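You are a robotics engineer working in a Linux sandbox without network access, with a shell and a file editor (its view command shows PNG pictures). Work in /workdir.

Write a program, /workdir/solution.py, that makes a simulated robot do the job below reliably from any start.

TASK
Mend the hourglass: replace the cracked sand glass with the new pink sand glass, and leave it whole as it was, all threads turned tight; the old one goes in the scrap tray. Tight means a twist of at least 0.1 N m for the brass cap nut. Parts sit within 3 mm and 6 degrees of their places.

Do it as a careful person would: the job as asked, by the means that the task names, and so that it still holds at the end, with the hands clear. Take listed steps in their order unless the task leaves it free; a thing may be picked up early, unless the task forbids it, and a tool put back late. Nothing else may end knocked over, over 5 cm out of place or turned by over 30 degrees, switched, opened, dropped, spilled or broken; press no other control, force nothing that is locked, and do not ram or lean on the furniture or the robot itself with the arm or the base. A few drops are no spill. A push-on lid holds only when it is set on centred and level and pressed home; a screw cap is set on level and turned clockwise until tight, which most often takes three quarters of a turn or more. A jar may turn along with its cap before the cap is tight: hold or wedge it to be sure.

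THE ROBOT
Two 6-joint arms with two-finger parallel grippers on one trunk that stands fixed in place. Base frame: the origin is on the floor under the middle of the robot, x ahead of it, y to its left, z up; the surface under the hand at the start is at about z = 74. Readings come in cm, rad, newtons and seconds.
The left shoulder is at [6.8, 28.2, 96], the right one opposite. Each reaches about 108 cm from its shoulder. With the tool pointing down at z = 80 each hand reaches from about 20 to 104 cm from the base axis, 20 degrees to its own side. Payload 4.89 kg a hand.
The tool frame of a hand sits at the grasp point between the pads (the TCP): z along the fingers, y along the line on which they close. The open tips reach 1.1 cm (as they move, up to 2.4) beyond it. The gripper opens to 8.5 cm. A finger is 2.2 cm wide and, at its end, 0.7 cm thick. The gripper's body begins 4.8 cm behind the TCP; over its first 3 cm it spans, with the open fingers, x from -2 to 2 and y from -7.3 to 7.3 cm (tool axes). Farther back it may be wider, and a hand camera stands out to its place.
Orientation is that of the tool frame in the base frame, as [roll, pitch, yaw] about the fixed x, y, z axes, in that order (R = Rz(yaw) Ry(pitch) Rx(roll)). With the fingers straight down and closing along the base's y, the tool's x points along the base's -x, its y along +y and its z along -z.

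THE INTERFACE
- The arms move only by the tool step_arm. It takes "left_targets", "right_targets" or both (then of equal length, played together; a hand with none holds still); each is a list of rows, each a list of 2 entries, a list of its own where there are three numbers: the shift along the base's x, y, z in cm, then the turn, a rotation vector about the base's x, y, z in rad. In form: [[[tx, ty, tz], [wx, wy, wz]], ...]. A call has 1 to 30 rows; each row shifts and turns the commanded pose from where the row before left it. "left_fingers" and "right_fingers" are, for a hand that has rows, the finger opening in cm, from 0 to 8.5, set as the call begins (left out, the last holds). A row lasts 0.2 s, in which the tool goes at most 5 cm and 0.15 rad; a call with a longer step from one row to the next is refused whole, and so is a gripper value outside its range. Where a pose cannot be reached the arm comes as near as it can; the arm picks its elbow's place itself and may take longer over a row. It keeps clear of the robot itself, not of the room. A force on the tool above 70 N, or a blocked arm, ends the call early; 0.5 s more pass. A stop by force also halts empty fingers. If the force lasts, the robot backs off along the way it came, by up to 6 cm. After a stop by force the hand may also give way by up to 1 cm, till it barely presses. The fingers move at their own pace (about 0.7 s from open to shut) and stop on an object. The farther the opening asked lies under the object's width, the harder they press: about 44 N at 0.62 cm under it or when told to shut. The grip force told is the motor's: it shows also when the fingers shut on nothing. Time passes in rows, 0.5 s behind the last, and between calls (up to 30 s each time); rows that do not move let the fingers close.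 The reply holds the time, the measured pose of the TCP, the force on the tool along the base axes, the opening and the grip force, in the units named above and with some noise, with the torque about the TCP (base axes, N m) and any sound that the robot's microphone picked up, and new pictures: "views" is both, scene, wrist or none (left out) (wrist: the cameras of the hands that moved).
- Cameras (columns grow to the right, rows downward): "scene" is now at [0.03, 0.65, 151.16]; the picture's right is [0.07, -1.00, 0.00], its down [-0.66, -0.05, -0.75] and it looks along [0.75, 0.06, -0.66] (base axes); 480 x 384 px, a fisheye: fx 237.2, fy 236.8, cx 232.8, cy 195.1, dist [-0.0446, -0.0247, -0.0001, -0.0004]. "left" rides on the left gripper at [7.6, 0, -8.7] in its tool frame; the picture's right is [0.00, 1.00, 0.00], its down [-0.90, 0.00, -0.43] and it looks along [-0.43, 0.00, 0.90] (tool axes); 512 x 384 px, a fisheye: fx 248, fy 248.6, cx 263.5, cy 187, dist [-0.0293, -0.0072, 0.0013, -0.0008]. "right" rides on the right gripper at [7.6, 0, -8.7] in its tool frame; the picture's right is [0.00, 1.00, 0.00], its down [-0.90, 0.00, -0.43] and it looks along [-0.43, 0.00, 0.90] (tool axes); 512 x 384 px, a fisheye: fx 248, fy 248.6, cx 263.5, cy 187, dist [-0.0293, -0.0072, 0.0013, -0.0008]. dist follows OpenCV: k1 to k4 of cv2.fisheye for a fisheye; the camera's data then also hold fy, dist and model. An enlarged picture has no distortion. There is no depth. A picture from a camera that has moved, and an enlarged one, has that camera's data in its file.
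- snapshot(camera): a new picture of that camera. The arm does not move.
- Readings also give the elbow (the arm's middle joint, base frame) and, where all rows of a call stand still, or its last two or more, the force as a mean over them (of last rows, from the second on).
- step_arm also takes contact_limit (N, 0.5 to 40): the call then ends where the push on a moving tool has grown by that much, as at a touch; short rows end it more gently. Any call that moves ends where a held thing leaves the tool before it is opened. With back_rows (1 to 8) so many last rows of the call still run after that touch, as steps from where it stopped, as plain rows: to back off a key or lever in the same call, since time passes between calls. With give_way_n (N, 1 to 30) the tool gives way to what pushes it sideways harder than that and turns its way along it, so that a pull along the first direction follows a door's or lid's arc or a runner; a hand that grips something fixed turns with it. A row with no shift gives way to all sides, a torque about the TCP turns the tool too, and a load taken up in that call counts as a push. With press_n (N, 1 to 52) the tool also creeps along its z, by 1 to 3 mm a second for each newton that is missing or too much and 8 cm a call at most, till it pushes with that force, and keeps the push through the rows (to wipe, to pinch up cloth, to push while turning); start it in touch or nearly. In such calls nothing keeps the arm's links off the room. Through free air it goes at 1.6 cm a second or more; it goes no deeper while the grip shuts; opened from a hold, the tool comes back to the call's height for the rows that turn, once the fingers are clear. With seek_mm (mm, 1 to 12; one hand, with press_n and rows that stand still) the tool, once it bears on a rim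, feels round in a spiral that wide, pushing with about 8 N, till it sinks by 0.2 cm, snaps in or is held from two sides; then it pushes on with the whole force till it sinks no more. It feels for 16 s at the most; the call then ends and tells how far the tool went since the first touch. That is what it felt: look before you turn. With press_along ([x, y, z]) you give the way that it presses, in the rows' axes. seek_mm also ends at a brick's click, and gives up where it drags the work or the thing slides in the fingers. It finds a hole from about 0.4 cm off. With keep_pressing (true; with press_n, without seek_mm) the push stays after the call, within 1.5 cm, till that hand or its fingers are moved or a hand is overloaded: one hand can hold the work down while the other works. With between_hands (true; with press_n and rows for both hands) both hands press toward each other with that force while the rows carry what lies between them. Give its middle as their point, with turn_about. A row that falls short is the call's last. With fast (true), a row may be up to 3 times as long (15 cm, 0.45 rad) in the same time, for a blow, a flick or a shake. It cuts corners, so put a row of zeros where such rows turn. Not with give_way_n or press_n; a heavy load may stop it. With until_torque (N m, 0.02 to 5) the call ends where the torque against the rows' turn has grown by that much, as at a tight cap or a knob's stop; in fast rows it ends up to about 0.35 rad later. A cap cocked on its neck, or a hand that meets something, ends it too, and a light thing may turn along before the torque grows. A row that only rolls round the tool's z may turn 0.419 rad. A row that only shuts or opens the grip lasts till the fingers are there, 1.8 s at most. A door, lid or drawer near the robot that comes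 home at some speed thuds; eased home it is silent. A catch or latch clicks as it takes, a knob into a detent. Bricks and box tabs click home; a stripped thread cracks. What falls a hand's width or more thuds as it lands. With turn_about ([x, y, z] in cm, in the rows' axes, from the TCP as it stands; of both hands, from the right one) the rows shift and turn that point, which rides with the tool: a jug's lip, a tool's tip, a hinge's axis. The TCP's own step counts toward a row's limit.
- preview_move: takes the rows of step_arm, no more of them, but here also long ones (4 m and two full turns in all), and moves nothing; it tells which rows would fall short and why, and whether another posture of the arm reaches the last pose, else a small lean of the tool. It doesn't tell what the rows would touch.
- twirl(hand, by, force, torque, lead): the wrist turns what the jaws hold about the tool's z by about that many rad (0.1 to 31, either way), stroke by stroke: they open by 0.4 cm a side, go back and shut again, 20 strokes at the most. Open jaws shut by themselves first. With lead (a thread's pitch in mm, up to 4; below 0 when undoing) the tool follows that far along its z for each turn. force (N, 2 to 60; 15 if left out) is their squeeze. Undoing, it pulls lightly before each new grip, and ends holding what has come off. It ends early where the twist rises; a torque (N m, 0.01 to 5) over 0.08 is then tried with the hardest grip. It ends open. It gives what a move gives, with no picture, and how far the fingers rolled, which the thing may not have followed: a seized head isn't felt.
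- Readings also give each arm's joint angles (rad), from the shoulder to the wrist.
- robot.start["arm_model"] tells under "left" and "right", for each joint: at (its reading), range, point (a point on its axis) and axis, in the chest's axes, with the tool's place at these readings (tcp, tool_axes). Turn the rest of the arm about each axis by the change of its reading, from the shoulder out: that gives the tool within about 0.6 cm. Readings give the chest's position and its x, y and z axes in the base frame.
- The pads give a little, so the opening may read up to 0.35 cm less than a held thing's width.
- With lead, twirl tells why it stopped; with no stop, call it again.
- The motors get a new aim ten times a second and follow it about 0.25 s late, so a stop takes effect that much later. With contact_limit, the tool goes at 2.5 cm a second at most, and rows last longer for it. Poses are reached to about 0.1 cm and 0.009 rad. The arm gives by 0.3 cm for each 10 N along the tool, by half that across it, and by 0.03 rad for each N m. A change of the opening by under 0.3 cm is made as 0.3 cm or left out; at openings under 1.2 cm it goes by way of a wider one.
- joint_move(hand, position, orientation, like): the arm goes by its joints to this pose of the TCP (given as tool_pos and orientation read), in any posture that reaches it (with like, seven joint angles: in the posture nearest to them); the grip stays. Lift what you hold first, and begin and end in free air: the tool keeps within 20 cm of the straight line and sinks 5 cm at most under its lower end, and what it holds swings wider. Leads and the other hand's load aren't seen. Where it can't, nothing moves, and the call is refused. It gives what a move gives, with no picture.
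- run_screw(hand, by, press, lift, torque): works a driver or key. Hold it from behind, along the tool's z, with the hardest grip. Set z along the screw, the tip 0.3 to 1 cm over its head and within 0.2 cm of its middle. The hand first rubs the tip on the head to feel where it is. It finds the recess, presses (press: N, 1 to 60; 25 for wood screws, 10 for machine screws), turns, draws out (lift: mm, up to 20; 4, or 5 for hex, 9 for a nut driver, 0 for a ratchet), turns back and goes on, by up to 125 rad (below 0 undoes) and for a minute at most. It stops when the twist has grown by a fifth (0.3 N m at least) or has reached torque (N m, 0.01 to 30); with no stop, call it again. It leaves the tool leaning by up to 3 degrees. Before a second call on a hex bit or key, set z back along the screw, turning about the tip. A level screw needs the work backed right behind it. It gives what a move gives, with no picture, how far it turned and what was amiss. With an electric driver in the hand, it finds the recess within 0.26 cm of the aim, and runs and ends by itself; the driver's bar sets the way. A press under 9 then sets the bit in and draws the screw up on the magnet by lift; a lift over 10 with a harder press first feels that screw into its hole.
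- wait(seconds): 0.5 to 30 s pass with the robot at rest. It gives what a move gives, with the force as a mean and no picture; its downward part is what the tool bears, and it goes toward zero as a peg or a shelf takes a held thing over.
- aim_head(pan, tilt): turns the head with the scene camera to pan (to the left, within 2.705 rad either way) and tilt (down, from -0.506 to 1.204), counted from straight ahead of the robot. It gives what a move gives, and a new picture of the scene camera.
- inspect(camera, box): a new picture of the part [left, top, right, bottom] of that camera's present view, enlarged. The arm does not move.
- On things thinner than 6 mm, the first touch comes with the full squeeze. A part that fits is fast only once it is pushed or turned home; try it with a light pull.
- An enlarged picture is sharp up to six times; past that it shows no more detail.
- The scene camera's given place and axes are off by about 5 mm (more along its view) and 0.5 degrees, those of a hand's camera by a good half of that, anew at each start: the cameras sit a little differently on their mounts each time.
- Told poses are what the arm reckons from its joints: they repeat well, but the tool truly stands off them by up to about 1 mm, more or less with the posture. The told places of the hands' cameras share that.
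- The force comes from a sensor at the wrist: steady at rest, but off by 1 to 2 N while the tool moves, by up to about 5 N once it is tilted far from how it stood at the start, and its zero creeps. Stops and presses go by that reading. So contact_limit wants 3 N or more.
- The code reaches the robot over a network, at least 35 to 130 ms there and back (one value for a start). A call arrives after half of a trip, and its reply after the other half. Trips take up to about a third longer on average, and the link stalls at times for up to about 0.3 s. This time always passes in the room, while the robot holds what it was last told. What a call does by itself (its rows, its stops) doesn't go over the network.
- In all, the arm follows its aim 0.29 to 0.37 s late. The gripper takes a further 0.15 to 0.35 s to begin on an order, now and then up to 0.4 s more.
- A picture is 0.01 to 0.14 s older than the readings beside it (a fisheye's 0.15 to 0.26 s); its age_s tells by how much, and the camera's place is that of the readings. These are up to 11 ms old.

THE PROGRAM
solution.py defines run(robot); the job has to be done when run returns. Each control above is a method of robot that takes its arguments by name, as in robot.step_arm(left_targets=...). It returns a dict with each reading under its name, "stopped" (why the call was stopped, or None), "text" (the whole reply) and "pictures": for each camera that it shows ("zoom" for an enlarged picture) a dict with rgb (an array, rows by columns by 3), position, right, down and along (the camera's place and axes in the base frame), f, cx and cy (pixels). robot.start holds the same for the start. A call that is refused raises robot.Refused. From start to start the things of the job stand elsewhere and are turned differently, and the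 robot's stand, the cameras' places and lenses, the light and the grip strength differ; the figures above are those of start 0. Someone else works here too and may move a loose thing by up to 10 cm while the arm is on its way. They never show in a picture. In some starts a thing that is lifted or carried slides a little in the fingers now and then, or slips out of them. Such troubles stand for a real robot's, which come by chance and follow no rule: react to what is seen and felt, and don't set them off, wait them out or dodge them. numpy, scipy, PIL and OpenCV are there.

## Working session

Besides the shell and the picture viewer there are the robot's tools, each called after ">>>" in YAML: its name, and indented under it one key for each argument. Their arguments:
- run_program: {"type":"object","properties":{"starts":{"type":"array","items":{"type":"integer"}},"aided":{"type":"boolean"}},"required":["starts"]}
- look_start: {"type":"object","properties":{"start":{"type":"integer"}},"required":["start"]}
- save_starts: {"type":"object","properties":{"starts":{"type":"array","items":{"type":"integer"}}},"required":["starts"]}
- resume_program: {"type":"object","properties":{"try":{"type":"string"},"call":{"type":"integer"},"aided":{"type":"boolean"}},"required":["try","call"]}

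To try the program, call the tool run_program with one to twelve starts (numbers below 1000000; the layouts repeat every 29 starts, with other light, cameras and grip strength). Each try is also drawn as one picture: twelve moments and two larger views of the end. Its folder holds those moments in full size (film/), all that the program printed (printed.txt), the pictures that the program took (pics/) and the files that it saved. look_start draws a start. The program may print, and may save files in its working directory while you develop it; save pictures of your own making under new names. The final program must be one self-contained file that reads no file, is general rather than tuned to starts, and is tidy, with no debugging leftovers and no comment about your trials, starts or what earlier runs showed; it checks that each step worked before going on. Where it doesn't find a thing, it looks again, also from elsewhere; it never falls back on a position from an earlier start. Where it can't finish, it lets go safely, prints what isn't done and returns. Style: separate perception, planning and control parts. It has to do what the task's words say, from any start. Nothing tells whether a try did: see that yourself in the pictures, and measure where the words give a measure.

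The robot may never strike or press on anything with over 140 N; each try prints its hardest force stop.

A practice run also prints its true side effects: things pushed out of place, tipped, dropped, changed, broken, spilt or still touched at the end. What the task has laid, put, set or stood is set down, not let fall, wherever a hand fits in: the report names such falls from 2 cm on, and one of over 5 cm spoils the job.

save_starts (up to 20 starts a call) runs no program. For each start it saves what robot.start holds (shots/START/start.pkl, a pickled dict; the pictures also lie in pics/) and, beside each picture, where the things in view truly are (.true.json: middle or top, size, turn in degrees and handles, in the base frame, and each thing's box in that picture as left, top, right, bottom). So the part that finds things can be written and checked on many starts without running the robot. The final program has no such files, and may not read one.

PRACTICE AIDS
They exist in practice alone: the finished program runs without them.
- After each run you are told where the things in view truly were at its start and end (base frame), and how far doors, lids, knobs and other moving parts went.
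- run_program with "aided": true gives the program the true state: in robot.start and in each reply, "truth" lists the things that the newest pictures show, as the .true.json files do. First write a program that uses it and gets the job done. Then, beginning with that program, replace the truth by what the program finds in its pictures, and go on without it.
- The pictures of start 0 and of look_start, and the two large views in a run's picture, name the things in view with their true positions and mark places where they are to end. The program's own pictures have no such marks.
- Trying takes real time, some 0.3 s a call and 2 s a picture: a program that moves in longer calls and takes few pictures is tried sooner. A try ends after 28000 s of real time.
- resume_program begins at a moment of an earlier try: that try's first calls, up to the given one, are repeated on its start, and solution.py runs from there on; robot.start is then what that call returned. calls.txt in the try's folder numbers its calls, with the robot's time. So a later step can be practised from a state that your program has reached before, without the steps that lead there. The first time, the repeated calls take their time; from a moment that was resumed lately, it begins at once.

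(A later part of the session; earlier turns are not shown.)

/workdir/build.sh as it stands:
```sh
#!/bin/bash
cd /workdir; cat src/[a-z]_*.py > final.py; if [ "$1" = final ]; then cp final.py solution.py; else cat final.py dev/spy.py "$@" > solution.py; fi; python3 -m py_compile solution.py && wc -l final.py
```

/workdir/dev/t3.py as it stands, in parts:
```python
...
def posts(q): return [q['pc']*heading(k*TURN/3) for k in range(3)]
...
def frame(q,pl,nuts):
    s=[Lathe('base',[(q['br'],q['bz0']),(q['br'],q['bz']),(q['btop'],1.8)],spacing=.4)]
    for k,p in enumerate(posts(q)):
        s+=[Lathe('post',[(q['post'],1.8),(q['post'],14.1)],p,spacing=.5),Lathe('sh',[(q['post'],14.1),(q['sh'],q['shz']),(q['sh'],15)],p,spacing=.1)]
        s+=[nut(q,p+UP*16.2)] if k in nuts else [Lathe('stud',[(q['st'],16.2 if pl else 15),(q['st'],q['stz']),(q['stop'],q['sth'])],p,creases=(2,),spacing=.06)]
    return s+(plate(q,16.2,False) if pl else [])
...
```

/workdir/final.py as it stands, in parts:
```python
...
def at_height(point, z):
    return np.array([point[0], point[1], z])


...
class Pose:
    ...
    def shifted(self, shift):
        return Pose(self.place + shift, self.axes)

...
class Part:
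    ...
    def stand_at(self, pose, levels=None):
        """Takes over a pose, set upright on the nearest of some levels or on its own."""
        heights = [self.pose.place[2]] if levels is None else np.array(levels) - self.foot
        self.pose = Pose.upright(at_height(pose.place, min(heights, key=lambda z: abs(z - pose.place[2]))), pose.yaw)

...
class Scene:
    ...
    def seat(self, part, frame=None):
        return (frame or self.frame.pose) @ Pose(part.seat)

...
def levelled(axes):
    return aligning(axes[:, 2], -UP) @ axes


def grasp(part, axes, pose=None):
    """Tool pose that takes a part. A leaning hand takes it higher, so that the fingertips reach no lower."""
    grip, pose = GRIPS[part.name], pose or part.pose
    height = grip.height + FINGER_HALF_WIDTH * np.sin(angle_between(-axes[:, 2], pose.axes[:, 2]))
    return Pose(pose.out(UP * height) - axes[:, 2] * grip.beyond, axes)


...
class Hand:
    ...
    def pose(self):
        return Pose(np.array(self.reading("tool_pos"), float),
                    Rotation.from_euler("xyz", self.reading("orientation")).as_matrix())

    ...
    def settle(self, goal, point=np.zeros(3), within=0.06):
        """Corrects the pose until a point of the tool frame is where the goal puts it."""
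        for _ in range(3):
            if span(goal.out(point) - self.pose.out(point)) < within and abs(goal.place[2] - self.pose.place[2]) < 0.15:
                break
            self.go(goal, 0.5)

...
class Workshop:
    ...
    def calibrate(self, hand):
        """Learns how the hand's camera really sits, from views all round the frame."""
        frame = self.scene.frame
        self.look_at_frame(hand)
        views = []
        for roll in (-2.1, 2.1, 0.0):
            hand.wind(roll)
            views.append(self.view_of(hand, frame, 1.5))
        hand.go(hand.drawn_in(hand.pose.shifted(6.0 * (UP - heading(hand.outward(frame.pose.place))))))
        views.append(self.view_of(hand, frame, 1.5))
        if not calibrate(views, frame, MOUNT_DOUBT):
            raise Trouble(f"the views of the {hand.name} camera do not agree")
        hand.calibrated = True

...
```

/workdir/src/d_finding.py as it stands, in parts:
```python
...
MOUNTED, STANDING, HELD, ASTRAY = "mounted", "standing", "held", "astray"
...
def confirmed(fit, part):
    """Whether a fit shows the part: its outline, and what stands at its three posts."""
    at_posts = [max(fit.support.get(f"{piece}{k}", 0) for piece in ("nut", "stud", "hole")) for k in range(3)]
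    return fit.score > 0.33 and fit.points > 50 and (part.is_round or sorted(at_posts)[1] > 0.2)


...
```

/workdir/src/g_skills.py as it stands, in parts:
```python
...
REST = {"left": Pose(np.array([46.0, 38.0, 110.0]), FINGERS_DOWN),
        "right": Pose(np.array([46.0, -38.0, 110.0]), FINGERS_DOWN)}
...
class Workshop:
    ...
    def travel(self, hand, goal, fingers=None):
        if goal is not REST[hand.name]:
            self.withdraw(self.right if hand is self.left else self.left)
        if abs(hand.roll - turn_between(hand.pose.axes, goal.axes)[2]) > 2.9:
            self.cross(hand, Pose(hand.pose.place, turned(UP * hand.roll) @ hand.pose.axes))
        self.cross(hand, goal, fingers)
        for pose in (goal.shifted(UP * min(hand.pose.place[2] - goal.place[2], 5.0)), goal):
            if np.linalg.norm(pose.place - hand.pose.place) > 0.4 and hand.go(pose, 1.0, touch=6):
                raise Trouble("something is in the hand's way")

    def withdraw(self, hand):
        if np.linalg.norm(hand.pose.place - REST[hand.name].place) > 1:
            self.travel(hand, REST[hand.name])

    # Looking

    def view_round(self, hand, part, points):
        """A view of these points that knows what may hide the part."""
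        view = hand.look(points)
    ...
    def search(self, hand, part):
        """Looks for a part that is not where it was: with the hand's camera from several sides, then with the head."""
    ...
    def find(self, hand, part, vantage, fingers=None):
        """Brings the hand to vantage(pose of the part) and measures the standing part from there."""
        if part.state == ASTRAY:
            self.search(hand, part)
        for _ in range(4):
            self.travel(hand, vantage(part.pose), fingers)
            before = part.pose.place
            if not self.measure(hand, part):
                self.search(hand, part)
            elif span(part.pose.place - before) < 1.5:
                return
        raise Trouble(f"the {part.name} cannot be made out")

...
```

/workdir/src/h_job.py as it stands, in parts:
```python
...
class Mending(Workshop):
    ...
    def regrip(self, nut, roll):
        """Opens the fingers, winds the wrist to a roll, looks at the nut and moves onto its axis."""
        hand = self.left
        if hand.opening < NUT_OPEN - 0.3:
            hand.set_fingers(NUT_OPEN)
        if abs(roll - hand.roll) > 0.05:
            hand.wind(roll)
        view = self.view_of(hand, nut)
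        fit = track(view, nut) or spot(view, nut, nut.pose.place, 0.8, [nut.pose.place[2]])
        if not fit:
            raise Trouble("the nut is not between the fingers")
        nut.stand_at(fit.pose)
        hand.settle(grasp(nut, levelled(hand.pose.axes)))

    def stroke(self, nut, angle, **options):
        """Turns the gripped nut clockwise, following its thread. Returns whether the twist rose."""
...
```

```bash
cd /workdir && python3 - <<'E'
import re
p='src/d_finding.py'; s=open(p).read()
s=s.replace('''    """Whether a fit shows the part: its outline, and what stands at its three posts."""
    at_posts = [max(fit.support.get(f"{piece}{k}", 0) for piece in ("nut", "stud", "hole")) for k in range(3)]
    return fit.score > 0.33 and fit.points > 50 and (part.is_round or sorted(at_posts)[1] > 0.2)
''','''    """Whether a fit shows the part: its outline, and most of what is in sight at its three posts."""
    at_posts = sorted(share for name, share in fit.support.items() if name[:-1] in ("nut", "stud", "hole")) or [0.0]
    return fit.score > 0.33 and fit.points > 50 and (part.is_round or at_posts[len(at_posts) // 2] > 0.2)
''')
open(p,'w').write(s)
p='src/g_skills.py'; s=open(p).read()
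s=s.replace('''        if goal is not REST[hand.name]:
            self.withdraw(self.right if hand is self.left else self.left)
''','''        if goal is not REST[hand.name]:
            self.make_way_for(hand)
''')
s=s.replace('''            self.travel(hand, REST[hand.name])

''','''            self.travel(hand, REST[hand.name])

    def make_way_for(self, hand):
        self.withdraw(self.right if hand is self.left else self.left)

''')
s=s.replace('''        if part.state == ASTRAY:
            self.search(hand, part)
        for _ in range(4):''','''        self.make_way_for(hand)
        if part.state == ASTRAY:
            self.search(hand, part)
        for _ in range(4):''')
open(p,'w').write(s)
E
n=$(grep -n "STEP take nut 3" runs/017_start1/log.txt | head -1 | cut -d: -f1); sed -n "$n,+125p" runs/017_start1/log.txt | grep -v "^   T\|ZOOM" | sed 's/  */ /g' | cut -c1-170
```

```text
== STEP take nut 3 off 387.4
[219] travel.cross.go l t=390.6 p=[64.28, 28.45, 99.08] tilt=[-10. -1.] q6=-0.227 F=[0.1, 0.2, -0.8] Mz=-0.03 w=3.2 g=0.0 
[220] travel.cross.go l t=392.8 p=[65.04, 2.32, 98.91] tilt=[-9. 2.] q6=0.405 F=[0.7, 0.5, -0.6] Mz=0.01 w=3.2 g=0.1 
[221] find.travel.go l t=394.4 p=[65.05, 2.32, 96.98] tilt=[ 2. -0.] q6=0.405 F=[0.4, 0.3, -0.5] Mz=0.01 w=3.2 g=0.0 
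 FIT base [67.42 6.26 73.99] yaw 1.2 tilt 0.0 d=[ 0.03 -0.11 0. ] s=0.07 err= w=3.2 base:0.09 knob:0.29 nut2:0.04 plate:0.02 post1:0.00 post2:0.32 stud1:0.01
 FIT base [66.01 7.59 73.99] yaw 11.3 tilt 0.0 d=[0. 0. 0.] s=0.59 err= w=3.2 base:0.52 knob:0.49 nut2:0.67 plate:0.65 post2:0.32 stud1:0.57
 FIT base [66.08 7.63 74. ] yaw 12.7 tilt 0.0 d=[-0.19 -0.21 0.01] s=0.39 err= w=3.2 base:0.72 knob:0.29 nut2:0.22 plate:0.44 post1:0.58 post2:0.30 stud1:0.59
 FIT base [66.12 7.57 73.98] yaw 9.9 tilt 0.0 d=[-0.23 0.07 -0.01] s=0.39 err= w=3.2 base:0.40 knob:0.13 nut2:0.63 plate:0.42 post2:0.33 stud1:0.03
 FIT base [65.99 7.56 74.69] yaw 9.7 tilt 0.0 d=[ 0.02 -0.06 -0. ] s=0.25 err= w=3.2 base:0.54 knob:0.08 nut2:0.23 plate:0.35 post2:0.30 stud1:0.03
 FIT base [65.93 7.35 74.69] yaw 7.4 tilt 0.0 d=[-0.05 0.06 -0. ] s=0.21 err= w=3.2 base:0.29 knob:0.05 nut2:0.34 plate:0.19 post2:0.22 stud1:0.04
 FIT base [65.73 7.81 74.69] yaw 22.3 tilt 0.0 d=[ 0.01 -0.06 -0. ] s=0.19 err= w=3.2 base:0.27 knob:0.07 nut2:0.21 plate:0.23 post1:0.09 post2:0.26 stud1:0.17
 FIT base [66.06 7.63 74. ] yaw 11.4 tilt 0.2 d=[0.05 0.04 0.01] s=0.60 err= w=3.2 base:0.72 knob:0.49 nut2:0.65 plate:0.63 post2:0.30 stud1:0.59
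 FIT base [66.06 7.63 74. ] yaw 11.4 tilt 0.3 d=[-0.2 -0.22 0.01] s=0.60 err= w=3.2 base:0.73 knob:0.49 nut2:0.65 plate:0.62 post2:0.30 stud1:0.58
 FIT base [66.06 7.62 74. ] yaw 11.4 tilt 0.3 d=[-0.29 0.13 0.01] s=0.60 err= w=3.2 base:0.72 knob:0.50 nut2:0.65 plate:0.63 post2:0.31 stud1:0.58
 FIT base [66.06 7.62 74.01] yaw 11.4 tilt 0.3 d=[ 0.08 0. -0.68] s=0.60 err= w=3.2 base:0.72 knob:0.50 nut2:0.64 plate:0.63 post2:0.30 stud1:0.57
 FIT base [66.06 7.62 74.01] yaw 11.4 tilt 0.2 d=[ 0.08 0.33 -0.68] s=0.60 err= w=3.2 base:0.69 knob:0.50 nut2:0.65 plate:0.64 post2:0.32 stud1:0.57
 FIT base [66.05 7.63 74.3 ] yaw 23.3 tilt 0.9 d=[ 0.32 -0.24 -0.39] s=0.24 err= w=3.2 base:0.88 knob:0.12 nut2:0.17 plate:0.27 post1:0.01 post2:0.20 stud1:0.09
[224] travel.cross.go l t=411.1 p=[64.48, 3.07, 96.92] tilt=[ 2. -2.] q6=0.389 F=[0.1, 0.1, -0.4] Mz=0.01 w=3.2 g=0.2 
 FIT base [66.01 7.6 74. ] yaw 11.3 tilt 0.0 d=[0. 0.01 0.01] s=0.58 err= w=3.2 base:0.53 knob:0.53 nut2:0.61 plate:0.66 post1:0.08 post2:0.37 stud1:0.56
 FIT nut [64.51 3.15 90.19] yaw 11.3 tilt 0.0 d=[ 0.01 0. -0. ] s=0.64 err= w=3.2 nut:0.64
 FIT nut [64.51 3.15 90.19] yaw 11.3 tilt 0.0 d=[ 0. 0. -0.3] s=0.63 err= w=3.2 nut:0.63
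 FIT nut [64.5 3.16 90.75] yaw 11.3 tilt 0.1 d=[-0.01 0.01 -0.04] s=0.19 err= w=3.2 nut:0.19
 NUTHEIGHT -0.004622749173250895
[228] take_nut_off.come_onto_nut.wind l t=413.8 p=[64.49, 3.07, 96.92] tilt=[ 1. -2.] q6=0.344 F=[0.4, 0.2, -0.2] Mz=0.0 w=3.2 g=0.1 
[229] take_nut_off.come_onto_nut.go l t=416.2 p=[64.48, 3.13, 92.88] tilt=[ 1. -2.] q6=0.344 F=[0.5, 0.6, -0.1] Mz=-0.01 w=3.2 g=0.1 
[232] take_nut_off.unscrew.wind l t=419.8 p=[64.48, 3.15, 92.89] tilt=[0. 1.] q6=-2.801 F=[0.6, 0.3, 0.2] Mz=-0.03 w=3.2 g=0.0 
 FIT nut [64.52 3.14 90.18] yaw 11.3 tilt 0.0 d=[-0.01 -0.01 -0.01] s=0.56 err= w=3.2 nut:0.56
 FIT nut [64.52 3.14 90.18] yaw 11.3 tilt 0.0 d=[ 0.08 -0.01 -0.01] s=0.56 err= w=3.2 nut:0.56
 FIT nut [64.52 3.14 90.18] yaw 11.3 tilt 0.0 d=[-0.09 -0.01 -0.01] s=0.56 err= w=3.2 nut:0.56
 FIT nut [64.49 3.16 90.19] yaw 11.3 tilt 0.0 d=[ 0.01 -0.01 -0. ] s=0.49 err= w=3.2 nut:0.49
 FIT nut [64.49 3.16 90.19] yaw 11.3 tilt 0.0 d=[-0.08 -0.01 -0. ] s=0.49 err= w=3.2 nut:0.49
 FIT nut [64.49 3.16 90.19] yaw 11.3 tilt 0.0 d=[ 0.1 -0.03 -0. ] s=0.49 err= w=3.2 nut:0.49
 FIT nut [64.5 3.15 90.19] yaw 11.3 tilt 0.0 d=[-0. 0. -0.] s=0.51 err=[0.0996, 0.067, 0.0387, 0.0017, 0.006, -0.0005] w=3.2 nut:0.51
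 FIT nut [64.5 3.15 90.19] yaw 11.3 tilt 0.0 d=[ 0. -0. -0.] s=0.51 err=[0.0996, 0.0668, 0.0387, 0.0017, 0.006, -0.0005] w=3.2 nut:0.51
 FIT nut [64.49 3.15 90.19] yaw 11.3 tilt 0.0 d=[-0.01 0. 0. ] s=0.47 err= w=3.2 nut:0.47
[236] unscrew.close_on.set_fingers l t=423.3 p=[64.48, 3.16, 92.87] tilt=[-2. 1.] q6=-2.8 F=[0.4, 0.6, -0.2] Mz=-0.03 w=2.03 g=32.6 
[237] unscrew.stroke.swing l t=425.3 p=[64.48, 3.14, 92.91] tilt=[ 0. -4.] q6=-2.204 F=[0.7, -2.4, -0.6] Mz=-0.03 w=2.03 g=33.5 
[238] unscrew.close_on.set_fingers l t=427.0 p=[64.47, 3.11, 92.88] tilt=[-2. -5.] q6=-2.204 F=[0.5, -1.6, -0.5] Mz=-0.01 w=2.03 g=8.3 
[239] unscrew.stroke.swing l t=430.4 p=[64.54, 3.1, 93.03] tilt=[-5. -1.] q6=2.8 F=[-0.3, -0.6, -1.2] Mz=-0.02 w=2.03 g=7.9 
[240] unscrew.regrip.set_fingers l t=431.8 p=[64.54, 3.2, 93.01] tilt=[-3. -2.] q6=2.8 F=[0.0, 0.0, -0.7] Mz=-0.01 w=3.17 g=0.1 
[241] unscrew.regrip.wind l t=435.4 p=[64.54, 3.19, 93.04] tilt=[-4. 2.] q6=-2.798 F=[0.0, 0.6, -0.7] Mz=-0.02 w=3.17 g=0.1 
 FIT nut [64.51 2.96 90.27] yaw 11.3 tilt 0.0 d=[ 0.02 -0.19 -0.01] s=0.53 err= w=3.17 nut:0.53
[244] regrip.settle.go l t=437.6 p=[64.47, 2.99, 93.07] tilt=[-4. 2.] q6=-2.793 F=[-0.6, 0.6, -0.7] Mz=0.0 w=3.17 g=0.0 
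[245] unscrew.close_on.set_fingers l t=439.0 p=[64.46, 3.0, 93.08] tilt=[ 4. -6.] q6=-2.794 F=[-1.3, 1.3, -0.2] Mz=-0.01 w=2.08 g=9.4 
[246] unscrew.stroke.swing l t=442.6 p=[64.44, 2.82, 93.16] tilt=[-2. -3.] q6=2.796 F=[-1.1, -1.7, -0.9] Mz=-0.04 w=2.08 g=9.7 
[247] unscrew.regrip.set_fingers l t=444.0 p=[64.44, 2.96, 93.17] tilt=[-2. -3.] q6=2.796 F=[0.2, 0.3, -1.0] Mz=-0.01 w=3.17 g=0.0 
[248] unscrew.regrip.wind l t=447.8 p=[64.44, 2.95, 93.17] tilt=[0. 2.] q6=-2.8 F=[-0.1, 0.6, -0.4] Mz=-0.02 w=3.17 g=0.0 
 FIT nut [64.39 2.7 90.36] yaw 11.3 tilt 0.0 d=[-0.12 -0.25 -0.01] s=0.52 err= w=3.17 nut:0.52
[251] regrip.settle.go l t=450.1 p=[64.45, 2.68, 93.05] tilt=[-2. 2.] q6=-2.796 F=[0.1, 0.5, -0.6] Mz=-0.02 w=3.17 g=0.0 
[252] regrip.settle.go l t=451.1 p=[64.38, 2.69, 93.19] tilt=[-0. -7.] q6=-2.8 F=[-0.2, 0.2, -0.5] Mz=-0.01 w=3.17 g=0.1 
[253] unscrew.close_on.set_fingers l t=452.5 p=[64.38, 2.73, 93.19] tilt=[-0. -7.] q6=-2.8 F=[0.0, 1.8, -0.5] Mz=0.0 w=2.08 g=9.7 
[254] unscrew.stroke.swing l t=456.1 p=[64.31, 2.64, 93.31] tilt=[-3. -8.] q6=2.806 F=[0.1, -2.0, -0.5] Mz=-0.01 w=2.08 g=9.7 
[255] unscrew.regrip.set_fingers l t=457.4 p=[64.41, 2.74, 93.33] tilt=[-3. -8.] q6=2.801 F=[0.3, 0.8, 0.0] Mz=-0.01 w=3.17 g=0.1 
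[256] unscrew.regrip.wind l t=461.0 p=[64.41, 2.72, 93.33] tilt=[ 4. -2.] q6=-2.798 F=[0.2, 0.5, -0.7] Mz=-0.01 w=3.17 g=0.0 
 FIT nut [64.32 2.44 90.44] yaw 11.3 tilt 0.0 d=[-0.07 -0.26 -0.01] s=0.51 err= w=3.17 nut:0.51
[259] regrip.settle.go l t=463.3 p=[64.29, 2.41, 93.19] tilt=[ 4. -2.] q6=-2.791 F=[0.3, 0.1, -0.4] Mz=0.0 w=3.17 g=0.0 
[260] unscrew.close_on.set_fingers l t=464.7 p=[64.29, 2.46, 93.19] tilt=[ 4. -2.] q6=-2.791 F=[0.2, 2.8, 0.0] Mz=0.02 w=2.03 g=10.4 
[261] unscrew.stroke.swing l t=468.2 p=[64.31, 2.38, 93.33] tilt=[-7. -2.] q6=2.794 F=[-0.5, -0.9, -2.7] Mz=-0.04 w=2.03 g=9.7 
[262] unscrew.regrip.set_fingers l t=469.8 p=[64.32, 2.42, 93.35] tilt=[-7. -1.] q6=2.794 F=[-0.1, 0.0, -0.1] Mz=-0.03 w=3.17 g=0.1 
[263] unscrew.regrip.wind l t=473.4 p=[64.29, 2.42, 93.32] tilt=[-2. -1.] q6=-2.794 F=[0.4, 0.0, -0.7] Mz=-0.01 w=3.17 g=0.1 
 FIT nut [64.24 2.21 90.53] yaw 11.3 tilt 0.0 d=[-0.08 -0.23 -0.01] s=0.54 err= w=3.17 nut:0.54
[266] regrip.settle.go l t=475.7 p=[64.17, 2.19, 93.32] tilt=[-2. -1.] q6=-2.789 F=[-0.3, 0.3, -0.5] Mz=0.0 w=3.17 g=0.1 
[267] regrip.settle.go l t=476.7 p=[64.29, 2.22, 93.29] tilt=[-2. -1.] q6=-2.791 F=[-0.2, 0.3, -0.5] Mz=-0.03 w=3.17 g=0.0 
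[268] unscrew.close_on.set_fingers l t=478.1 p=[64.29, 2.23, 93.32] tilt=[ 5. -2.] q6=-2.789 F=[0.4, 1.0, 0.0] Mz=0.0 w=2.08 g=10.9 
[269] unscrew.stroke.swing l t=481.7 p=[64.27, 2.21, 93.42] tilt=[ 1. -3.] q6=2.796 F=[-1.4, -1.5, 0.3] Mz=-0.04 w=2.08 g=10.9 
[270] unscrew.regrip.set_fingers l t=483.1 p=[64.27, 2.21, 93.43] tilt=[ 1. -3.] q6=2.798 F=[0.1, 0.3, -0.6] Mz=-0.02 w=3.2 g=0.0 
[271] unscrew.regrip.wind l t=486.6 p=[64.25, 2.2, 93.41] tilt=[3. 1.] q6=-2.803 F=[0.4, 0.4, -0.6] Mz=-0.01 w=3.2 g=0.1 
 FIT nut [64.19 2.14 90.62] yaw 11.3 tilt 0.0 d=[-0.05 -0.07 -0.01] s=0.54 err= w=3.2 nut:0.54
[274] regrip.settle.go l t=488.9 p=[64.25, 2.2, 93.42] tilt=[3. 0.] q6=-2.801 F=[0.6, 0.5, -0.6] Mz=0.0 w=3.2 g=0.1 
[275] regrip.settle.go l t=489.9 p=[64.18, 2.1, 93.43] tilt=[-5. -0.] q6=-2.8 F=[0.4, 0.2, 0.1] Mz=0.0 w=3.2 g=0.2 
[276] unscrew.close_on.set_fingers l t=491.3 p=[64.19, 2.15, 93.42] tilt=[-5. 2.] q6=-2.8 F=[0.7, 1.9, 0.1] Mz=0.01 w=2.08 g=9.8 
[277] unscrew.stroke.swing l t=494.9 p=[64.16, 2.04, 93.52] tilt=[-2. -5.] q6=2.805 F=[-0.2, -2.6, -0.6] Mz=-0.03 w=2.08 g=10.5 
[278] unscrew.regrip.set_fingers l t=496.3 p=[64.14, 2.13, 93.51] tilt=[-1. -4.] q6=2.798 F=[0.2, 0.3, -0.4] Mz=-0.01 w=3.25 g=0.1 
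[279] unscrew.regrip.wind l t=499.9 p=[64.14, 2.12, 93.49] tilt=[-3. -3.] q6=-2.798 F=[0.3, 0.6, -0.4] Mz=-0.01 w=3.25 g=0.1 
 FIT nut [64.05 1.85 90.71] yaw 11.3 tilt 0.0 d=[-0.14 -0.28 -0.01] s=0.53 err= w=3.25 nut:0.53
[282] regrip.settle.go l t=502.1 p=[64.07, 1.81, 93.48] tilt=[-3. -3.] q6=-2.791 F=[0.5, 0.5, -0.4] Mz=-0.01 w=3.25 g=0.1 
[283] unscrew.close_on.set_fingers l t=503.5 p=[64.07, 1.9, 93.51] tilt=[ 3. -2.] q6=-2.791 F=[0.4, 2.6, -0.1] Mz=0.0 w=2.08 g=9.6 
[284] unscrew.stroke.swing l t=507.1 p=[64.06, 1.82, 93.61] tilt=[-1. -1.] q6=2.801 F=[-2.0, -0.7, -0.6] Mz=-0.01 w=2.08 g=9.4 
[285] unscrew.rise.go l t=510.0 p=[64.1, 1.82, 94.13] tilt=[-0. -0.] q6=2.8 F=[0.0, 0.1, -0.9] Mz=-0.02 w=2.08 g=9.2 
[286] unscrew.rise.go l t=511.6 p=[64.07, 1.81, 95.77] tilt=[-0. -0.] q6=2.8 F=[0.2, 0.1, -0.7] Mz=-0.02 w=2.08 g=9.4 
[287] take_nut_off.unscrew.wind l t=513.8 p=[64.06, 1.8, 95.78] tilt=[-2. 0.] q6=0.005 F=[0.0, 0.9, -1.4] Mz=-0.02 w=2.08 g=8.8 
 FIT nut [63.84 1.84 93.02] yaw -160.2 tilt 0.1 d=[-0.23 0.07 0.06] s=0.60 err= w=2.08 nut:0.60
 FIT nut [63.84 1.84 93.03] yaw -160.2 tilt 0.1 d=[-0.23 0.07 0.07] s=0.60 err= w=2.08 nut:0.60
 HOLD cap nut shift [ 0.25 0.02 -0.08] turn [-0.08 -0.21 -0.44] at [ 0.22 -0. 1.57]
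[290] travel.cross.go l t=518.9 p=[70.7, 30.04, 94.91] tilt=[-3. -3.] q6=-0.201 F=[0.1, 0.0, -0.6] Mz=-0.02 w=2.08 g=9.2 
[291] set_down.travel.go l t=524.5 p=[70.7, 29.9, 82.91] tilt=[-3. -1.] q6=-0.208 F=[0.0, 0.5, -0.9] Mz=0.0 w=2.08 g=9.8 
[292] set_down.travel.go l t=527.3 p=[70.71, 30.01, 77.88] tilt=[-3. -1.] q6=-0.209 F=[0.2, 0.5, -0.9] Mz=0.0 w=2.08 g=9.7 
 FIT nut [70.51 30.01 75.09] yaw -146.9 tilt 0.2 d=[ 0.02 -0.04 -0.05] s=0.71 err= w=2.08 nut:0.71
 FIT nut [70.51 30.01 75.09] yaw -146.9 tilt 0.2 d=[ 0.02 -0.04 -0.05] s=0.71 err= w=2.08 nut:0.71
 HOLD cap nut shift [-0.04 0. 0.06] turn [-0.01 0.1 0.01] at [0.19 0. 1.63]
[295] park.set_down.go l t=529.6 p=[70.72, 29.9, 77.64] tilt=[-3. -1.] q6=-0.208 F=[0.2, 0.9, -0.5] Mz=0.01 w=2.08 g=9.5 
[296] set_down.lower.go l t=532.4 p=[70.68, 29.94, 76.76] tilt=[-3. -1.] q6=-0.199 F=[0.1, 0.3, -0.3] Mz=0.01 w=2.08 g=9.4 STOP stopped in row 11 (left hand): the force o
[297] set_down.let_go.set_fingers l t=534.2 p=[70.68, 29.94, 76.76] tilt=[-3. -1.] q6=-0.199 F=[0.0, 0.4, -0.5] Mz=0.01 w=3.25 g=0.0 
[298] let_go.rise.go l t=535.9 p=[70.61, 29.94, 81.27] tilt=[-3. -1.] q6=-0.199 F=[0.2, 0.5, -1.0] Mz=-0.01 w=3.25 g=0.0 
 FIT nut [70.45 29.94 73.99] yaw -146.4 tilt 0.0 d=[-0.04 -0.03 0. ] s=0.68 err= w=3.25 nut:0.68
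== STEP take the end plate off 535.9
```

```bash
cd /workdir && python3 - <<'E'
p='src/h_job.py'; s=open(p).read()
s=s.replace('''        nut.stand_at(fit.pose)
        hand.settle(grasp(nut, levelled(hand.pose.axes)))

    def stroke''','''        frame = self.scene.frame
        frame.pose = frame.pose.shifted(at_height(fit.pose.place - self.scene.seat(nut).place, 0.0))
        nut.stand_at(fit.pose)
        hand.settle(grasp(nut, levelled(hand.pose.axes)))

    def stroke''')
s=s.replace('''        """Opens the fingers, winds the wrist to a roll, looks at the nut and moves onto its axis."""''','''        """Opens the fingers, winds the wrist to a roll and moves onto the nut, which drags the frame along a little."""''')
open(p,'w').write(s)
E
./build.sh
```

```text
1591 final.py
```

>>> run_program:
  starts: [1,2,6,7]
  aided: true

```text
start 1: the program ran to its end; ended at 1430 s after 825 calls; force stops 0; side effects: none; picture: runs/018_start1/film.png
truly, at the start (base frame, cm): hourglass frame middle [86.6, 10.3, 83.2], turned -89.0 degrees; pink sand glass middle [92.3, 23.4, 81.2], turned -89.0 degrees; hourglass end plate middle [86.6, 10.3, 90.7], turned -89.0 degrees; brass cap nut middle [91.3, 10.4, 91.9], turned -89.0 degrees; brass cap nut middle [84.2, 14.3, 91.9], turned -89.0 degrees; brass cap nut middle [84.3, 6.2, 91.9], turned -89.0 degrees; cracked sand glass middle [86.6, 10.3, 83.0], turned -89.0 degrees; scrap tray top [90.0, -9.6, 75.1], turned -89.0 degrees
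truly, at the end (base frame, cm): hourglass frame middle [86.6, 10.2, 83.2], turned -89.0 degrees; pink sand glass middle [86.5, 10.2, 83.0], turned -135.0 degrees; hourglass end plate middle [86.5, 10.1, 90.7], turned -89.0 degrees; brass cap nut middle [91.3, 10.3, 91.9], turned 142.0 degrees; brass cap nut middle [84.1, 14.2, 91.9], turned 156.0 degrees; brass cap nut middle [84.3, 6.1, 91.9], turned 173.0 degrees; cracked sand glass middle [88.5, -10.3, 81.6], turned -128.0 degrees; scrap tray top [90.0, -9.6, 75.1], turned -89.0 degrees
The hourglass is mended.

start 2: the program ran to its end; ended at 1338 s after 825 calls; force stops 0; side effects: none; picture: runs/018_start2/film.png
truly, at the start (base frame, cm): hourglass frame middle [82.4, -3.0, 83.2], turned -93.0 degrees; pink sand glass middle [89.0, 9.6, 81.2], turned -93.0 degrees; hourglass end plate middle [82.4, -3.0, 90.7], turned -93.0 degrees; brass cap nut middle [87.1, -3.3, 91.9], turned -93.0 degrees; brass cap nut middle [79.8, -7.0, 91.9], turned -93.0 degrees; cracked sand glass middle [82.4, -3.0, 83.0], turned -93.0 degrees; scrap tray top [84.3, -23.1, 75.1], turned -93.0 degrees
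truly, at the end (base frame, cm): hourglass frame middle [82.4, -3.2, 83.2], turned -94.0 degrees; pink sand glass middle [82.4, -3.1, 83.0], turned -136.0 degrees; hourglass end plate middle [82.4, -3.1, 90.7], turned -94.0 degrees; brass cap nut middle [87.1, -3.5, 91.9], turned 156.0 degrees; brass cap nut middle [80.3, 1.0, 91.9], turned 160.0 degrees; brass cap nut middle [79.8, -7.1, 91.9], turned 159.0 degrees; cracked sand glass middle [82.9, -23.7, 81.6], turned -136.0 degrees; scrap tray top [84.3, -23.1, 75.1], turned -93.0 degrees
The hourglass is mended.

start 6: the program ran to its end; ended at 907 s after 673 calls; force stops 0; side effects: hourglass cracked is still touched; picture: runs/018_start6/film.png
truly, at the start (base frame, cm): hourglass frame middle [81.2, 9.8, 83.2], turned -89.0 degrees; pink sand glass middle [87.1, 22.8, 81.2], turned -89.0 degrees; hourglass end plate middle [81.2, 9.8, 90.7], turned -89.0 degrees; brass cap nut middle [85.9, 9.8, 91.9], turned -89.0 degrees; brass cap nut middle [78.8, 13.8, 91.9], turned -89.0 degrees; brass cap nut middle [78.9, 5.7, 91.9], turned -89.0 degrees; cracked sand glass middle [81.2, 9.8, 83.0], turned -89.0 degrees; scrap tray top [84.5, -10.2, 75.1], turned -89.0 degrees
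truly, at the end (base frame, cm): hourglass frame middle [62.4, 10.6, 82.5], turned -80.0 degrees; pink sand glass middle [87.1, 22.8, 81.2], turned -89.0 degrees; hourglass end plate middle [58.6, -9.7, 75.7], turned -95.0 degrees; brass cap nut middle [53.1, 32.4, 75.0], turned 151.0 degrees; brass cap nut middle [60.1, 32.4, 75.0], turned -161.0 degrees; cracked sand glass middle [77.4, -24.9, 80.6], turned -132.0 degrees; scrap tray top [84.5, -10.2, 75.1], turned -89.0 degrees; scrap tray middle [84.5, -10.2, 76.2], turned -89.0 degrees; blue work board middle [84.2, 9.8, 74.3], turned -89.0 degrees
Trouble in 'put the cracked glass in the tray': the cracked glass found no footing.
Trouble in 'put the cracked glass in the tray': the cracked glass found no footing.
Trouble in 'put the cracked glass in the tray': the cracked glass found no footing.
Trouble in 'put the cracked glass in the tray': the cracked glass found no footing.
Trouble in 'put the cracked glass in the tray': the cracked glass found no footing.
Trouble in 'put the cracked glass in the tray': the cracked glass found no footing.
Trouble in 'let go safely': the cracked glass found no footing.
Trouble in 'let go safely': the cracked glass found no footing.
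Trouble in 'let go safely': the cracked glass found no footing.
Trouble in 'let go safely': the cracked glass found no footing.
Trouble in 'let go safely': the cracked glass found no footing.
Trouble in 'let go safely': the cracked glass found no footing.
Not done: put the cracked glass in the tray, put the pink glass in, put the end plate on, screw nut 1 tight, screw nut 2 tight, screw nut 3 tight, put the hourglass back, clear the hands.

start 7: the program ran to its end; ended at 463 s after 363 calls; force stops 0; side effects: hourglass nut1 is still touched; picture: runs/018_start7/film.png
truly, at the start (base frame, cm): hourglass frame middle [81.5, -0.4, 83.2], turned -89.0 degrees; pink sand glass middle [87.2, 12.7, 81.2], turned -89.0 degrees; hourglass end plate middle [81.5, -0.4, 90.7], turned -89.0 degrees; cracked sand glass middle [81.5, -0.4, 83.0], turned -89.0 degrees; scrap tray top [84.9, -20.4, 75.1], turned -89.0 degrees
truly, at the end (base frame, cm): hourglass frame middle [63.3, -0.6, 82.5], turned -91.0 degrees; pink sand glass middle [87.2, 12.7, 81.2], turned -89.0 degrees; hourglass end plate middle [63.3, -0.6, 90.0], turned -91.0 degrees; brass cap nut middle [68.6, 35.6, 75.0], turned -150.0 degrees; brass cap nut middle [61.0, 3.5, 91.2], turned -91.0 degrees; brass cap nut middle [60.9, -4.6, 91.2], turned -91.0 degrees; cracked sand glass middle [63.3, -0.6, 82.3], turned -91.0 degrees; scrap tray top [84.9, -20.4, 75.1], turned -89.0 degrees; blue work board middle [84.5, -0.4, 74.3], turned -89.0 degrees; hourglass leaflet middle [112.0, 26.2, 87.3], turned -92.0 degrees
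Trouble in 'take nut 1 off': the cap nut found no footing.
Trouble in 'take nut 1 off': the cap nut found no footing.
Trouble in 'take nut 1 off': the cap nut found no footing.
Trouble in 'take nut 1 off': the cap nut found no footing.
Trouble in 'take nut 1 off': the cap nut found no footing.
Trouble in 'take nut 1 off': the cap nut found no footing.
Trouble in 'let go safely': the cap nut found no footing.
Trouble in 'let go safely': the cap nut found no footing.
Trouble in 'let go safely': the cap nut found no footing.
Trouble in 'let go safely': the cap nut found no footing.
Trouble in 'let go safely': the cap nut found no footing.
Trouble in 'let go safely': the cap nut found no footing.
Not done: take nut 1 off, take nut 2 off, take nut 3 off, take the end plate off, put the cracked glass in the tray, put the pink glass in, put the end plate on, screw nut 1 tight, screw nut 2 tight, screw nut 3 tight, put the hourglass back, clear the hands.
```

```bash
cd /workdir; n=$(grep -n "STEP put the cracked" runs/018_start6/log.txt | head -1 | cut -d: -f1); sed -n "$n,+175p" runs/018_start6/log.txt | grep -v "ZOOM\|FIT base" | sed 's/  */ /g' | cut -c1-210 | tail -75
```

```text
 FIT glass [ 83.14 -10.86 75.81] yaw -38.2 tilt 0.9 d=[-0.05 -0.17 -0.05] s=0.53 err= w=4.88 glass:0.45 sand:0.69
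 HOLD cracked glass shift [ 0.07 -0. 0.06] turn [ 0.75 -0.17 -0.15] at [ 0.34 -0.05 1.37]
[397] travel.cross.go r t=669.6 p=[83.04, -10.71, 90.39] tilt=[274. 115.] q6=-0.169 F=[-0.5, 0.1, -0.9] Mz=-0.01 w=4.88 g=12.5 
[399] travel.cross.go r t=671.6 p=[76.24, -13.43, 98.77] tilt=[270. 125.] q6=-0.187 F=[-0.5, 0.4, -0.8] Mz=-0.02 w=4.88 g=12.9 
 T frame [62.4, 10.6, 82.5] -80.0 0 | pink [87.1, 22.8, 81.2] -89.0 0 | plate [58.6, -9.7, 75.7] -95.0 0 | nut [53.1, 32.4, 75.0] 151.0 0 | nut [60.1, 32.4, 75.0] -161.0 0 | nut [67.1, 32.4, 75.0] -156.0 0 | cr
[404] travel.cross.go r t=674.8 p=[83.07, -10.75, 90.42] tilt=[271. 124.] q6=-0.169 F=[-1.3, 0.6, -0.5] Mz=-0.04 w=4.88 g=12.7 
[405] set_down.travel.go r t=676.6 p=[83.08, -10.7, 87.44] tilt=[261. 125.] q6=-0.169 F=[-0.6, 0.5, -0.3] Mz=-0.01 w=4.88 g=12.3 
 T frame [62.4, 10.6, 82.5] -80.0 0 | pink [87.1, 22.8, 81.2] -89.0 0 | plate [58.6, -9.7, 75.7] -95.0 0 | nut [53.1, 32.4, 75.0] 151.0 0 | nut [60.1, 32.4, 75.0] -161.0 0 | nut [67.1, 32.4, 75.0] -156.0 0 | cr
 FIT glass [ 83.05 -10.74 76.29] yaw -38.1 tilt 0.3 d=[-0.02 -0.03 0.02] s=0.54 err= w=4.88 glass:0.44 sand:0.76
 FIT glass [ 83.05 -10.74 76.29] yaw -38.1 tilt 0.3 d=[-0.02 -0.03 0.02] s=0.54 err= w=4.88 glass:0.44 sand:0.76
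 HOLD cracked glass shift [ 0.03 0. -0.02] turn [ 0.01 -0.14 -0.04] at [ 0.37 -0.04 1.35]
[408] scrap_old_glass.set_down.go r t=678.8 p=[83.08, -10.69, 87.13] tilt=[270. 125.] q6=-0.169 F=[-0.5, 0.1, -0.5] Mz=0.0 w=4.88 g=12.7 
[409] set_down.lower.go r t=680.3 p=[83.1, -10.69, 86.96] tilt=[270. 125.] q6=-0.169 F=[-0.6, -0.2, 0.6] Mz=0.0 w=4.88 g=13.0 STOP stopped in row 5 (right hand): the force on the tool changed by as much as was 
[410] set_down.lower.go r t=681.6 p=[83.1, -10.69, 86.96] tilt=[270. 125.] q6=-0.169 F=[-0.5, 0.5, 1.1] Mz=-0.02 w=4.88 g=13.1 STOP stopped in row 4 (right hand): the force on the tool changed by as much as was
[412] travel.cross.go r t=682.5 p=[83.08, -10.8, 87.44] tilt=[261. 125.] q6=-0.171 F=[-0.2, 0.5, -0.5] Mz=-0.02 w=4.88 g=12.4 
 T frame [62.4, 10.6, 82.5] -80.0 0 | pink [87.1, 22.8, 81.2] -89.0 0 | plate [58.6, -9.7, 75.7] -95.0 0 | nut [53.1, 32.4, 75.0] 151.0 0 | nut [60.1, 32.4, 75.0] -161.0 0 | nut [67.1, 32.4, 75.0] -156.0 0 | cr
 FIT glass [ 83.02 -10.86 76.29] yaw -38.1 tilt 0.5 d=[-0.05 -0.05 0.01] s=0.55 err= w=4.88 glass:0.44 sand:0.77
 FIT glass [ 83.02 -10.86 76.29] yaw -38.1 tilt 0.5 d=[-0.05 -0.05 0.01] s=0.55 err= w=4.88 glass:0.44 sand:0.77
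 HOLD cracked glass shift [-0.01 -0. 0.01] turn [-0.01 0.23 -0.02] at [ 0.36 -0.05 1.36]
[415] scrap_old_glass.set_down.go r t=684.6 p=[83.06, -10.69, 87.02] tilt=[270. 134.] q6=-0.169 F=[-1.0, -0.2, 0.3] Mz=-0.01 w=4.88 g=13.3 
[416] set_down.lower.go r t=686.0 p=[83.09, -10.68, 86.95] tilt=[271. 132.] q6=-0.169 F=[-1.3, 0.8, 0.6] Mz=-0.04 w=4.88 g=13.1 STOP stopped in row 4 (right hand): the force on the tool changed by as much as wa
[418] travel.cross.go r t=687.0 p=[83.07, -10.68, 87.43] tilt=[271. 124.] q6=-0.169 F=[-0.9, 0.2, -0.6] Mz=-0.02 w=4.88 g=12.5 
 T frame [62.4, 10.6, 82.5] -80.0 0 | pink [87.1, 22.8, 81.2] -89.0 0 | plate [58.6, -9.7, 75.7] -95.0 0 | nut [53.1, 32.4, 75.0] 151.0 0 | nut [60.1, 32.4, 75.0] -161.0 0 | nut [67.1, 32.4, 75.0] -156.0 0 | cr
 FIT glass [ 83.11 -10.76 76.28] yaw -38.1 tilt 0.3 d=[-0.03 -0.05 0.01] s=0.54 err= w=4.88 glass:0.44 sand:0.77
 FIT glass [ 83.11 -10.76 76.28] yaw -38.1 tilt 0.3 d=[-0.03 -0.05 0.02] s=0.54 err= w=4.88 glass:0.44 sand:0.77
 HOLD cracked glass shift [-0.01 -0. 0.01] turn [0.02 0.23 0.07] at [ 0.36 -0.05 1.36]
[421] scrap_old_glass.set_down.go r t=689.1 p=[83.07, -10.66, 87.08] tilt=[270. 125.] q6=-0.169 F=[-0.7, 0.3, -0.5] Mz=-0.02 w=4.88 g=12.4 
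[422] set_down.lower.go r t=690.5 p=[83.1, -10.67, 86.96] tilt=[270. 125.] q6=-0.169 F=[-0.7, 0.4, 0.6] Mz=-0.01 w=4.88 g=12.4 STOP stopped in row 4 (right hand): the force on the tool changed by as much as was
TB set_down < scrap_old_glass < st
PRINT Trouble in 'put the cracked glass in the tray': the cracked glass found no footing.
[423] free_fingers.set_fingers l t=691.4 p=[46.05, 37.89, 110.03] tilt=[ 3. -3.] q6=-0.241 F=[-0.9, -0.7, 0.6] Mz=0.01 w=3.59 g=0.1 
== STEP put the cracked glass in the tray 691.4
 T frame [62.4, 10.6, 82.5] -80.0 0 | pink [87.1, 22.8, 81.2] -89.0 0 | plate [58.6, -9.7, 75.7] -95.0 0 | nut [53.1, 32.4, 75.0] 151.0 0 | nut [60.1, 32.4, 75.0] -161.0 0 | nut [67.1, 32.4, 75.0] -156.0 0 | cr
 FIT glass [ 83.1 -10.78 75.79] yaw -38.2 tilt 0.4 d=[-0.05 -0.07 0. ] s=0.54 err= w=4.88 glass:0.46 sand:0.72
 FIT glass [ 83.1 -10.78 75.8 ] yaw -38.2 tilt 0.4 d=[-0.05 -0.07 0.01] s=0.54 err= w=4.88 glass:0.45 sand:0.73
 HOLD cracked glass shift [-0.02 0. 0.01] turn [0.02 0.17 0.04] at [ 0.34 -0.05 1.38]
[428] travel.cross.go r t=693.8 p=[83.07, -10.71, 90.4] tilt=[271. 124.] q6=-0.169 F=[-1.1, 0.0, -0.9] Mz=-0.03 w=4.88 g=12.5 
[430] travel.cross.go r t=695.8 p=[76.3, -13.49, 98.79] tilt=[274. 133.] q6=-0.188 F=[-0.8, 0.1, -0.9] Mz=-0.02 w=4.88 g=12.9 
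 T frame [62.4, 10.6, 82.5] -80.0 0 | pink [87.1, 22.8, 81.2] -89.0 0 | plate [58.6, -9.7, 75.7] -95.0 0 | nut [53.1, 32.4, 75.0] 151.0 0 | nut [60.1, 32.4, 75.0] -161.0 0 | nut [67.1, 32.4, 75.0] -156.0 0 | cr
[435] travel.cross.go r t=699.0 p=[83.17, -10.66, 90.48] tilt=[276. 133.] q6=-0.169 F=[-0.8, -0.2, -0.8] Mz=0.0 w=4.88 g=12.7 
[436] set_down.travel.go r t=700.8 p=[83.2, -10.78, 87.44] tilt=[279. 133.] q6=-0.171 F=[-0.8, 0.2, -0.1] Mz=-0.01 w=4.88 g=12.5 
 T frame [62.4, 10.6, 82.5] -80.0 0 | pink [87.1, 22.8, 81.2] -89.0 0 | plate [58.6, -9.7, 75.7] -95.0 0 | nut [53.1, 32.4, 75.0] 151.0 0 | nut [60.1, 32.4, 75.0] -161.0 0 | nut [67.1, 32.4, 75.0] -156.0 0 | cr
 FIT glass [ 83.27 -10.78 76.28] yaw -38.2 tilt 0.4 d=[-0.07 -0.05 0.02] s=0.55 err= w=4.88 glass:0.45 sand:0.76
 FIT glass [ 83.27 -10.78 76.28] yaw -38.2 tilt 0.3 d=[-0.06 -0.05 0.01] s=0.55 err= w=4.88 glass:0.45 sand:0.76
 HOLD cracked glass shift [ 0.03 0. -0.02] turn [ 0.02 -0.21 -0.02] at [ 0.37 -0.05 1.35]
[439] scrap_old_glass.set_down.go r t=703.0 p=[83.22, -10.75, 87.04] tilt=[269. 124.] q6=-0.171 F=[-0.9, 0.4, -0.7] Mz=-0.02 w=4.88 g=12.7 
[440] set_down.lower.go r t=704.4 p=[83.21, -10.75, 86.96] tilt=[269. 124.] q6=-0.171 F=[-0.9, 0.4, 0.6] Mz=-0.01 w=4.88 g=13.1 STOP stopped in row 4 (right hand): the force on the tool changed by as much as wa
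[442] travel.cross.go r t=705.3 p=[83.3, -10.65, 87.44] tilt=[277. 132.] q6=-0.169 F=[-0.9, 0.1, -0.4] Mz=-0.03 w=4.88 g=12.6 
 T frame [62.4, 10.6, 82.5] -80.0 0 | pink [87.1, 22.8, 81.2] -89.0 0 | plate [58.6, -9.7, 75.7] -95.0 0 | nut [53.1, 32.4, 75.0] 151.0 0 | nut [60.1, 32.4, 75.0] -161.0 0 | nut [67.1, 32.4, 75.0] -156.0 0 | cr
 FIT glass [ 83.39 -10.66 76.31] yaw -38.2 tilt 0.5 d=[-0.02 -0.05 0.03] s=0.54 err= w=4.88 glass:0.44 sand:0.77
 FIT glass [ 83.39 -10.66 76.31] yaw -38.2 tilt 0.5 d=[-0.02 -0.05 0.03] s=0.54 err= w=4.88 glass:0.44 sand:0.77
 HOLD cracked glass shift [ 0.02 0. -0.01] turn [ 0.01 -0.12 0.01] at [ 0.39 -0.04 1.34]
[445] scrap_old_glass.set_down.go r t=707.4 p=[83.23, -10.74, 87.04] tilt=[269. 124.] q6=-0.171 F=[-0.9, 1.1, -0.8] Mz=-0.04 w=4.88 g=12.7 
[446] set_down.lower.go r t=708.8 p=[83.24, -10.72, 86.96] tilt=[269. 124.] q6=-0.169 F=[-1.1, 0.3, 0.3] Mz=-0.03 w=4.88 g=13.2 STOP stopped in row 4 (right hand): the force on the tool changed by as much as wa
[448] travel.cross.go r t=709.7 p=[83.24, -10.71, 87.44] tilt=[269. 133.] q6=-0.171 F=[-1.0, 0.4, -0.6] Mz=-0.02 w=4.88 g=12.7 
 T frame [62.4, 10.6, 82.5] -80.0 0 | pink [87.1, 22.8, 81.2] -89.0 0 | plate [58.6, -9.7, 75.7] -95.0 0 | nut [53.1, 32.4, 75.0] 151.0 0 | nut [60.1, 32.4, 75.0] -161.0 0 | nut [67.1, 32.4, 75.0] -156.0 0 | cr
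 FIT glass [ 83.23 -10.73 76.29] yaw -38.2 tilt 0.2 d=[-0.03 -0.08 0.01] s=0.53 err= w=4.88 glass:0.43 sand:0.77
 FIT glass [ 83.23 -10.73 76.29] yaw -38.2 tilt 0.2 d=[-0.03 -0.08 0.01] s=0.53 err= w=4.88 glass:0.43 sand:0.77
 HOLD cracked glass shift [-0.01 -0. 0.01] turn [-0.02 0.04 0.03] at [ 0.38 -0.05 1.35]
[451] scrap_old_glass.set_down.go r t=711.8 p=[83.26, -10.72, 87.13] tilt=[269. 124.] q6=-0.171 F=[-1.2, 0.4, -0.5] Mz=-0.03 w=4.88 g=13.1 
[452] set_down.lower.go r t=713.3 p=[83.27, -10.71, 86.94] tilt=[269. 124.] q6=-0.171 F=[-0.9, 0.1, 0.4] Mz=-0.01 w=4.88 g=12.6 STOP stopped in row 5 (right hand): the force on the tool changed by as much as wa
[453] set_down.lower.go r t=714.5 p=[83.26, -10.71, 86.94] tilt=[269. 124.] q6=-0.171 F=[-0.8, 0.5, 0.8] Mz=-0.04 w=4.88 g=13.1 STOP stopped in row 3 (right hand): the force on the tool changed by as much as wa
TB set_down < scrap_old_glass < st
PRINT Trouble in 'put the cracked glass in the tray': the cracked glass found no footing.
[454] free_fingers.set_fingers l t=715.4 p=[46.05, 37.89, 110.03] tilt=[ 3. -3.] q6=-0.241 F=[-0.8, -0.9, 0.7] Mz=0.01 w=3.59 g=0.1 
== STEP put the cracked glass in the tray 715.4
 T frame [62.4, 10.6, 82.5] -80.0 0 | pink [87.1, 22.8, 81.2] -89.0 0 | plate [58.6, -9.7, 75.7] -95.0 0 | nut [53.1, 32.4, 75.0] 151.0 0 | nut [60.1, 32.4, 75.0] -161.0 0 | nut [67.1, 32.4, 75.0] -156.0 0 | cr
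 FIT glass [ 83.25 -10.82 75.8 ] yaw -38.3 tilt 0.4 d=[-0.03 -0.06 0.01] s=0.53 err= w=4.88 glass:0.44 sand:0.73
 FIT glass [ 83.25 -10.82 75.8 ] yaw -38.3 tilt 0.4 d=[-0.03 -0.06 0.02] s=0.53 err= w=4.88 glass:0.44 sand:0.73
 HOLD cracked glass shift [-0.03 -0.01 0.02] turn [-0.01 0.11 0.07] at [ 0.35 -0.05 1.37]
[459] travel.cross.go r t=717.8 p=[83.27, -10.73, 90.39] tilt=[269. 124.] q6=-0.171 F=[-0.8, 0.1, -0.6] Mz=-0.02 w=4.88 g=13.0 
[461] travel.cross.go r t=719.8 p=[76.38, -13.44, 98.81] tilt=[275. 132.] q6=-0.187 F=[-0.6, 0.3, -0.6] Mz=-0.03 w=4.88 g=13.3 
 T frame [62.4, 10.6, 82.5] -80.0 0 | pink [87.1, 22.8, 81.2] -89.0 0 | plate [58.6, -9.7, 75.7] -95.0 0 | nut [53.1, 32.4, 75.0] 151.0 0 | nut [60.1, 32.4, 75.0] -161.0 0 | nut [67.1, 32.4, 75.0] -156.0 0 | cr
[466] travel.cross.go r t=723.0 p=[83.27, -10.75, 90.4] tilt=[275. 132.] q6=-0.169 F=[-1.0, 0.5, -0.7] Mz=-0.03 w=4.88 g=12.6 
[467] set_down.travel.go r t=724.8 p=[83.19, -10.7, 87.45] tilt=[274. 124.] q6=-0.169 F=[-1.0, 0.5, -0.5] Mz=-0.01 w=4.88 g=12.5 
```

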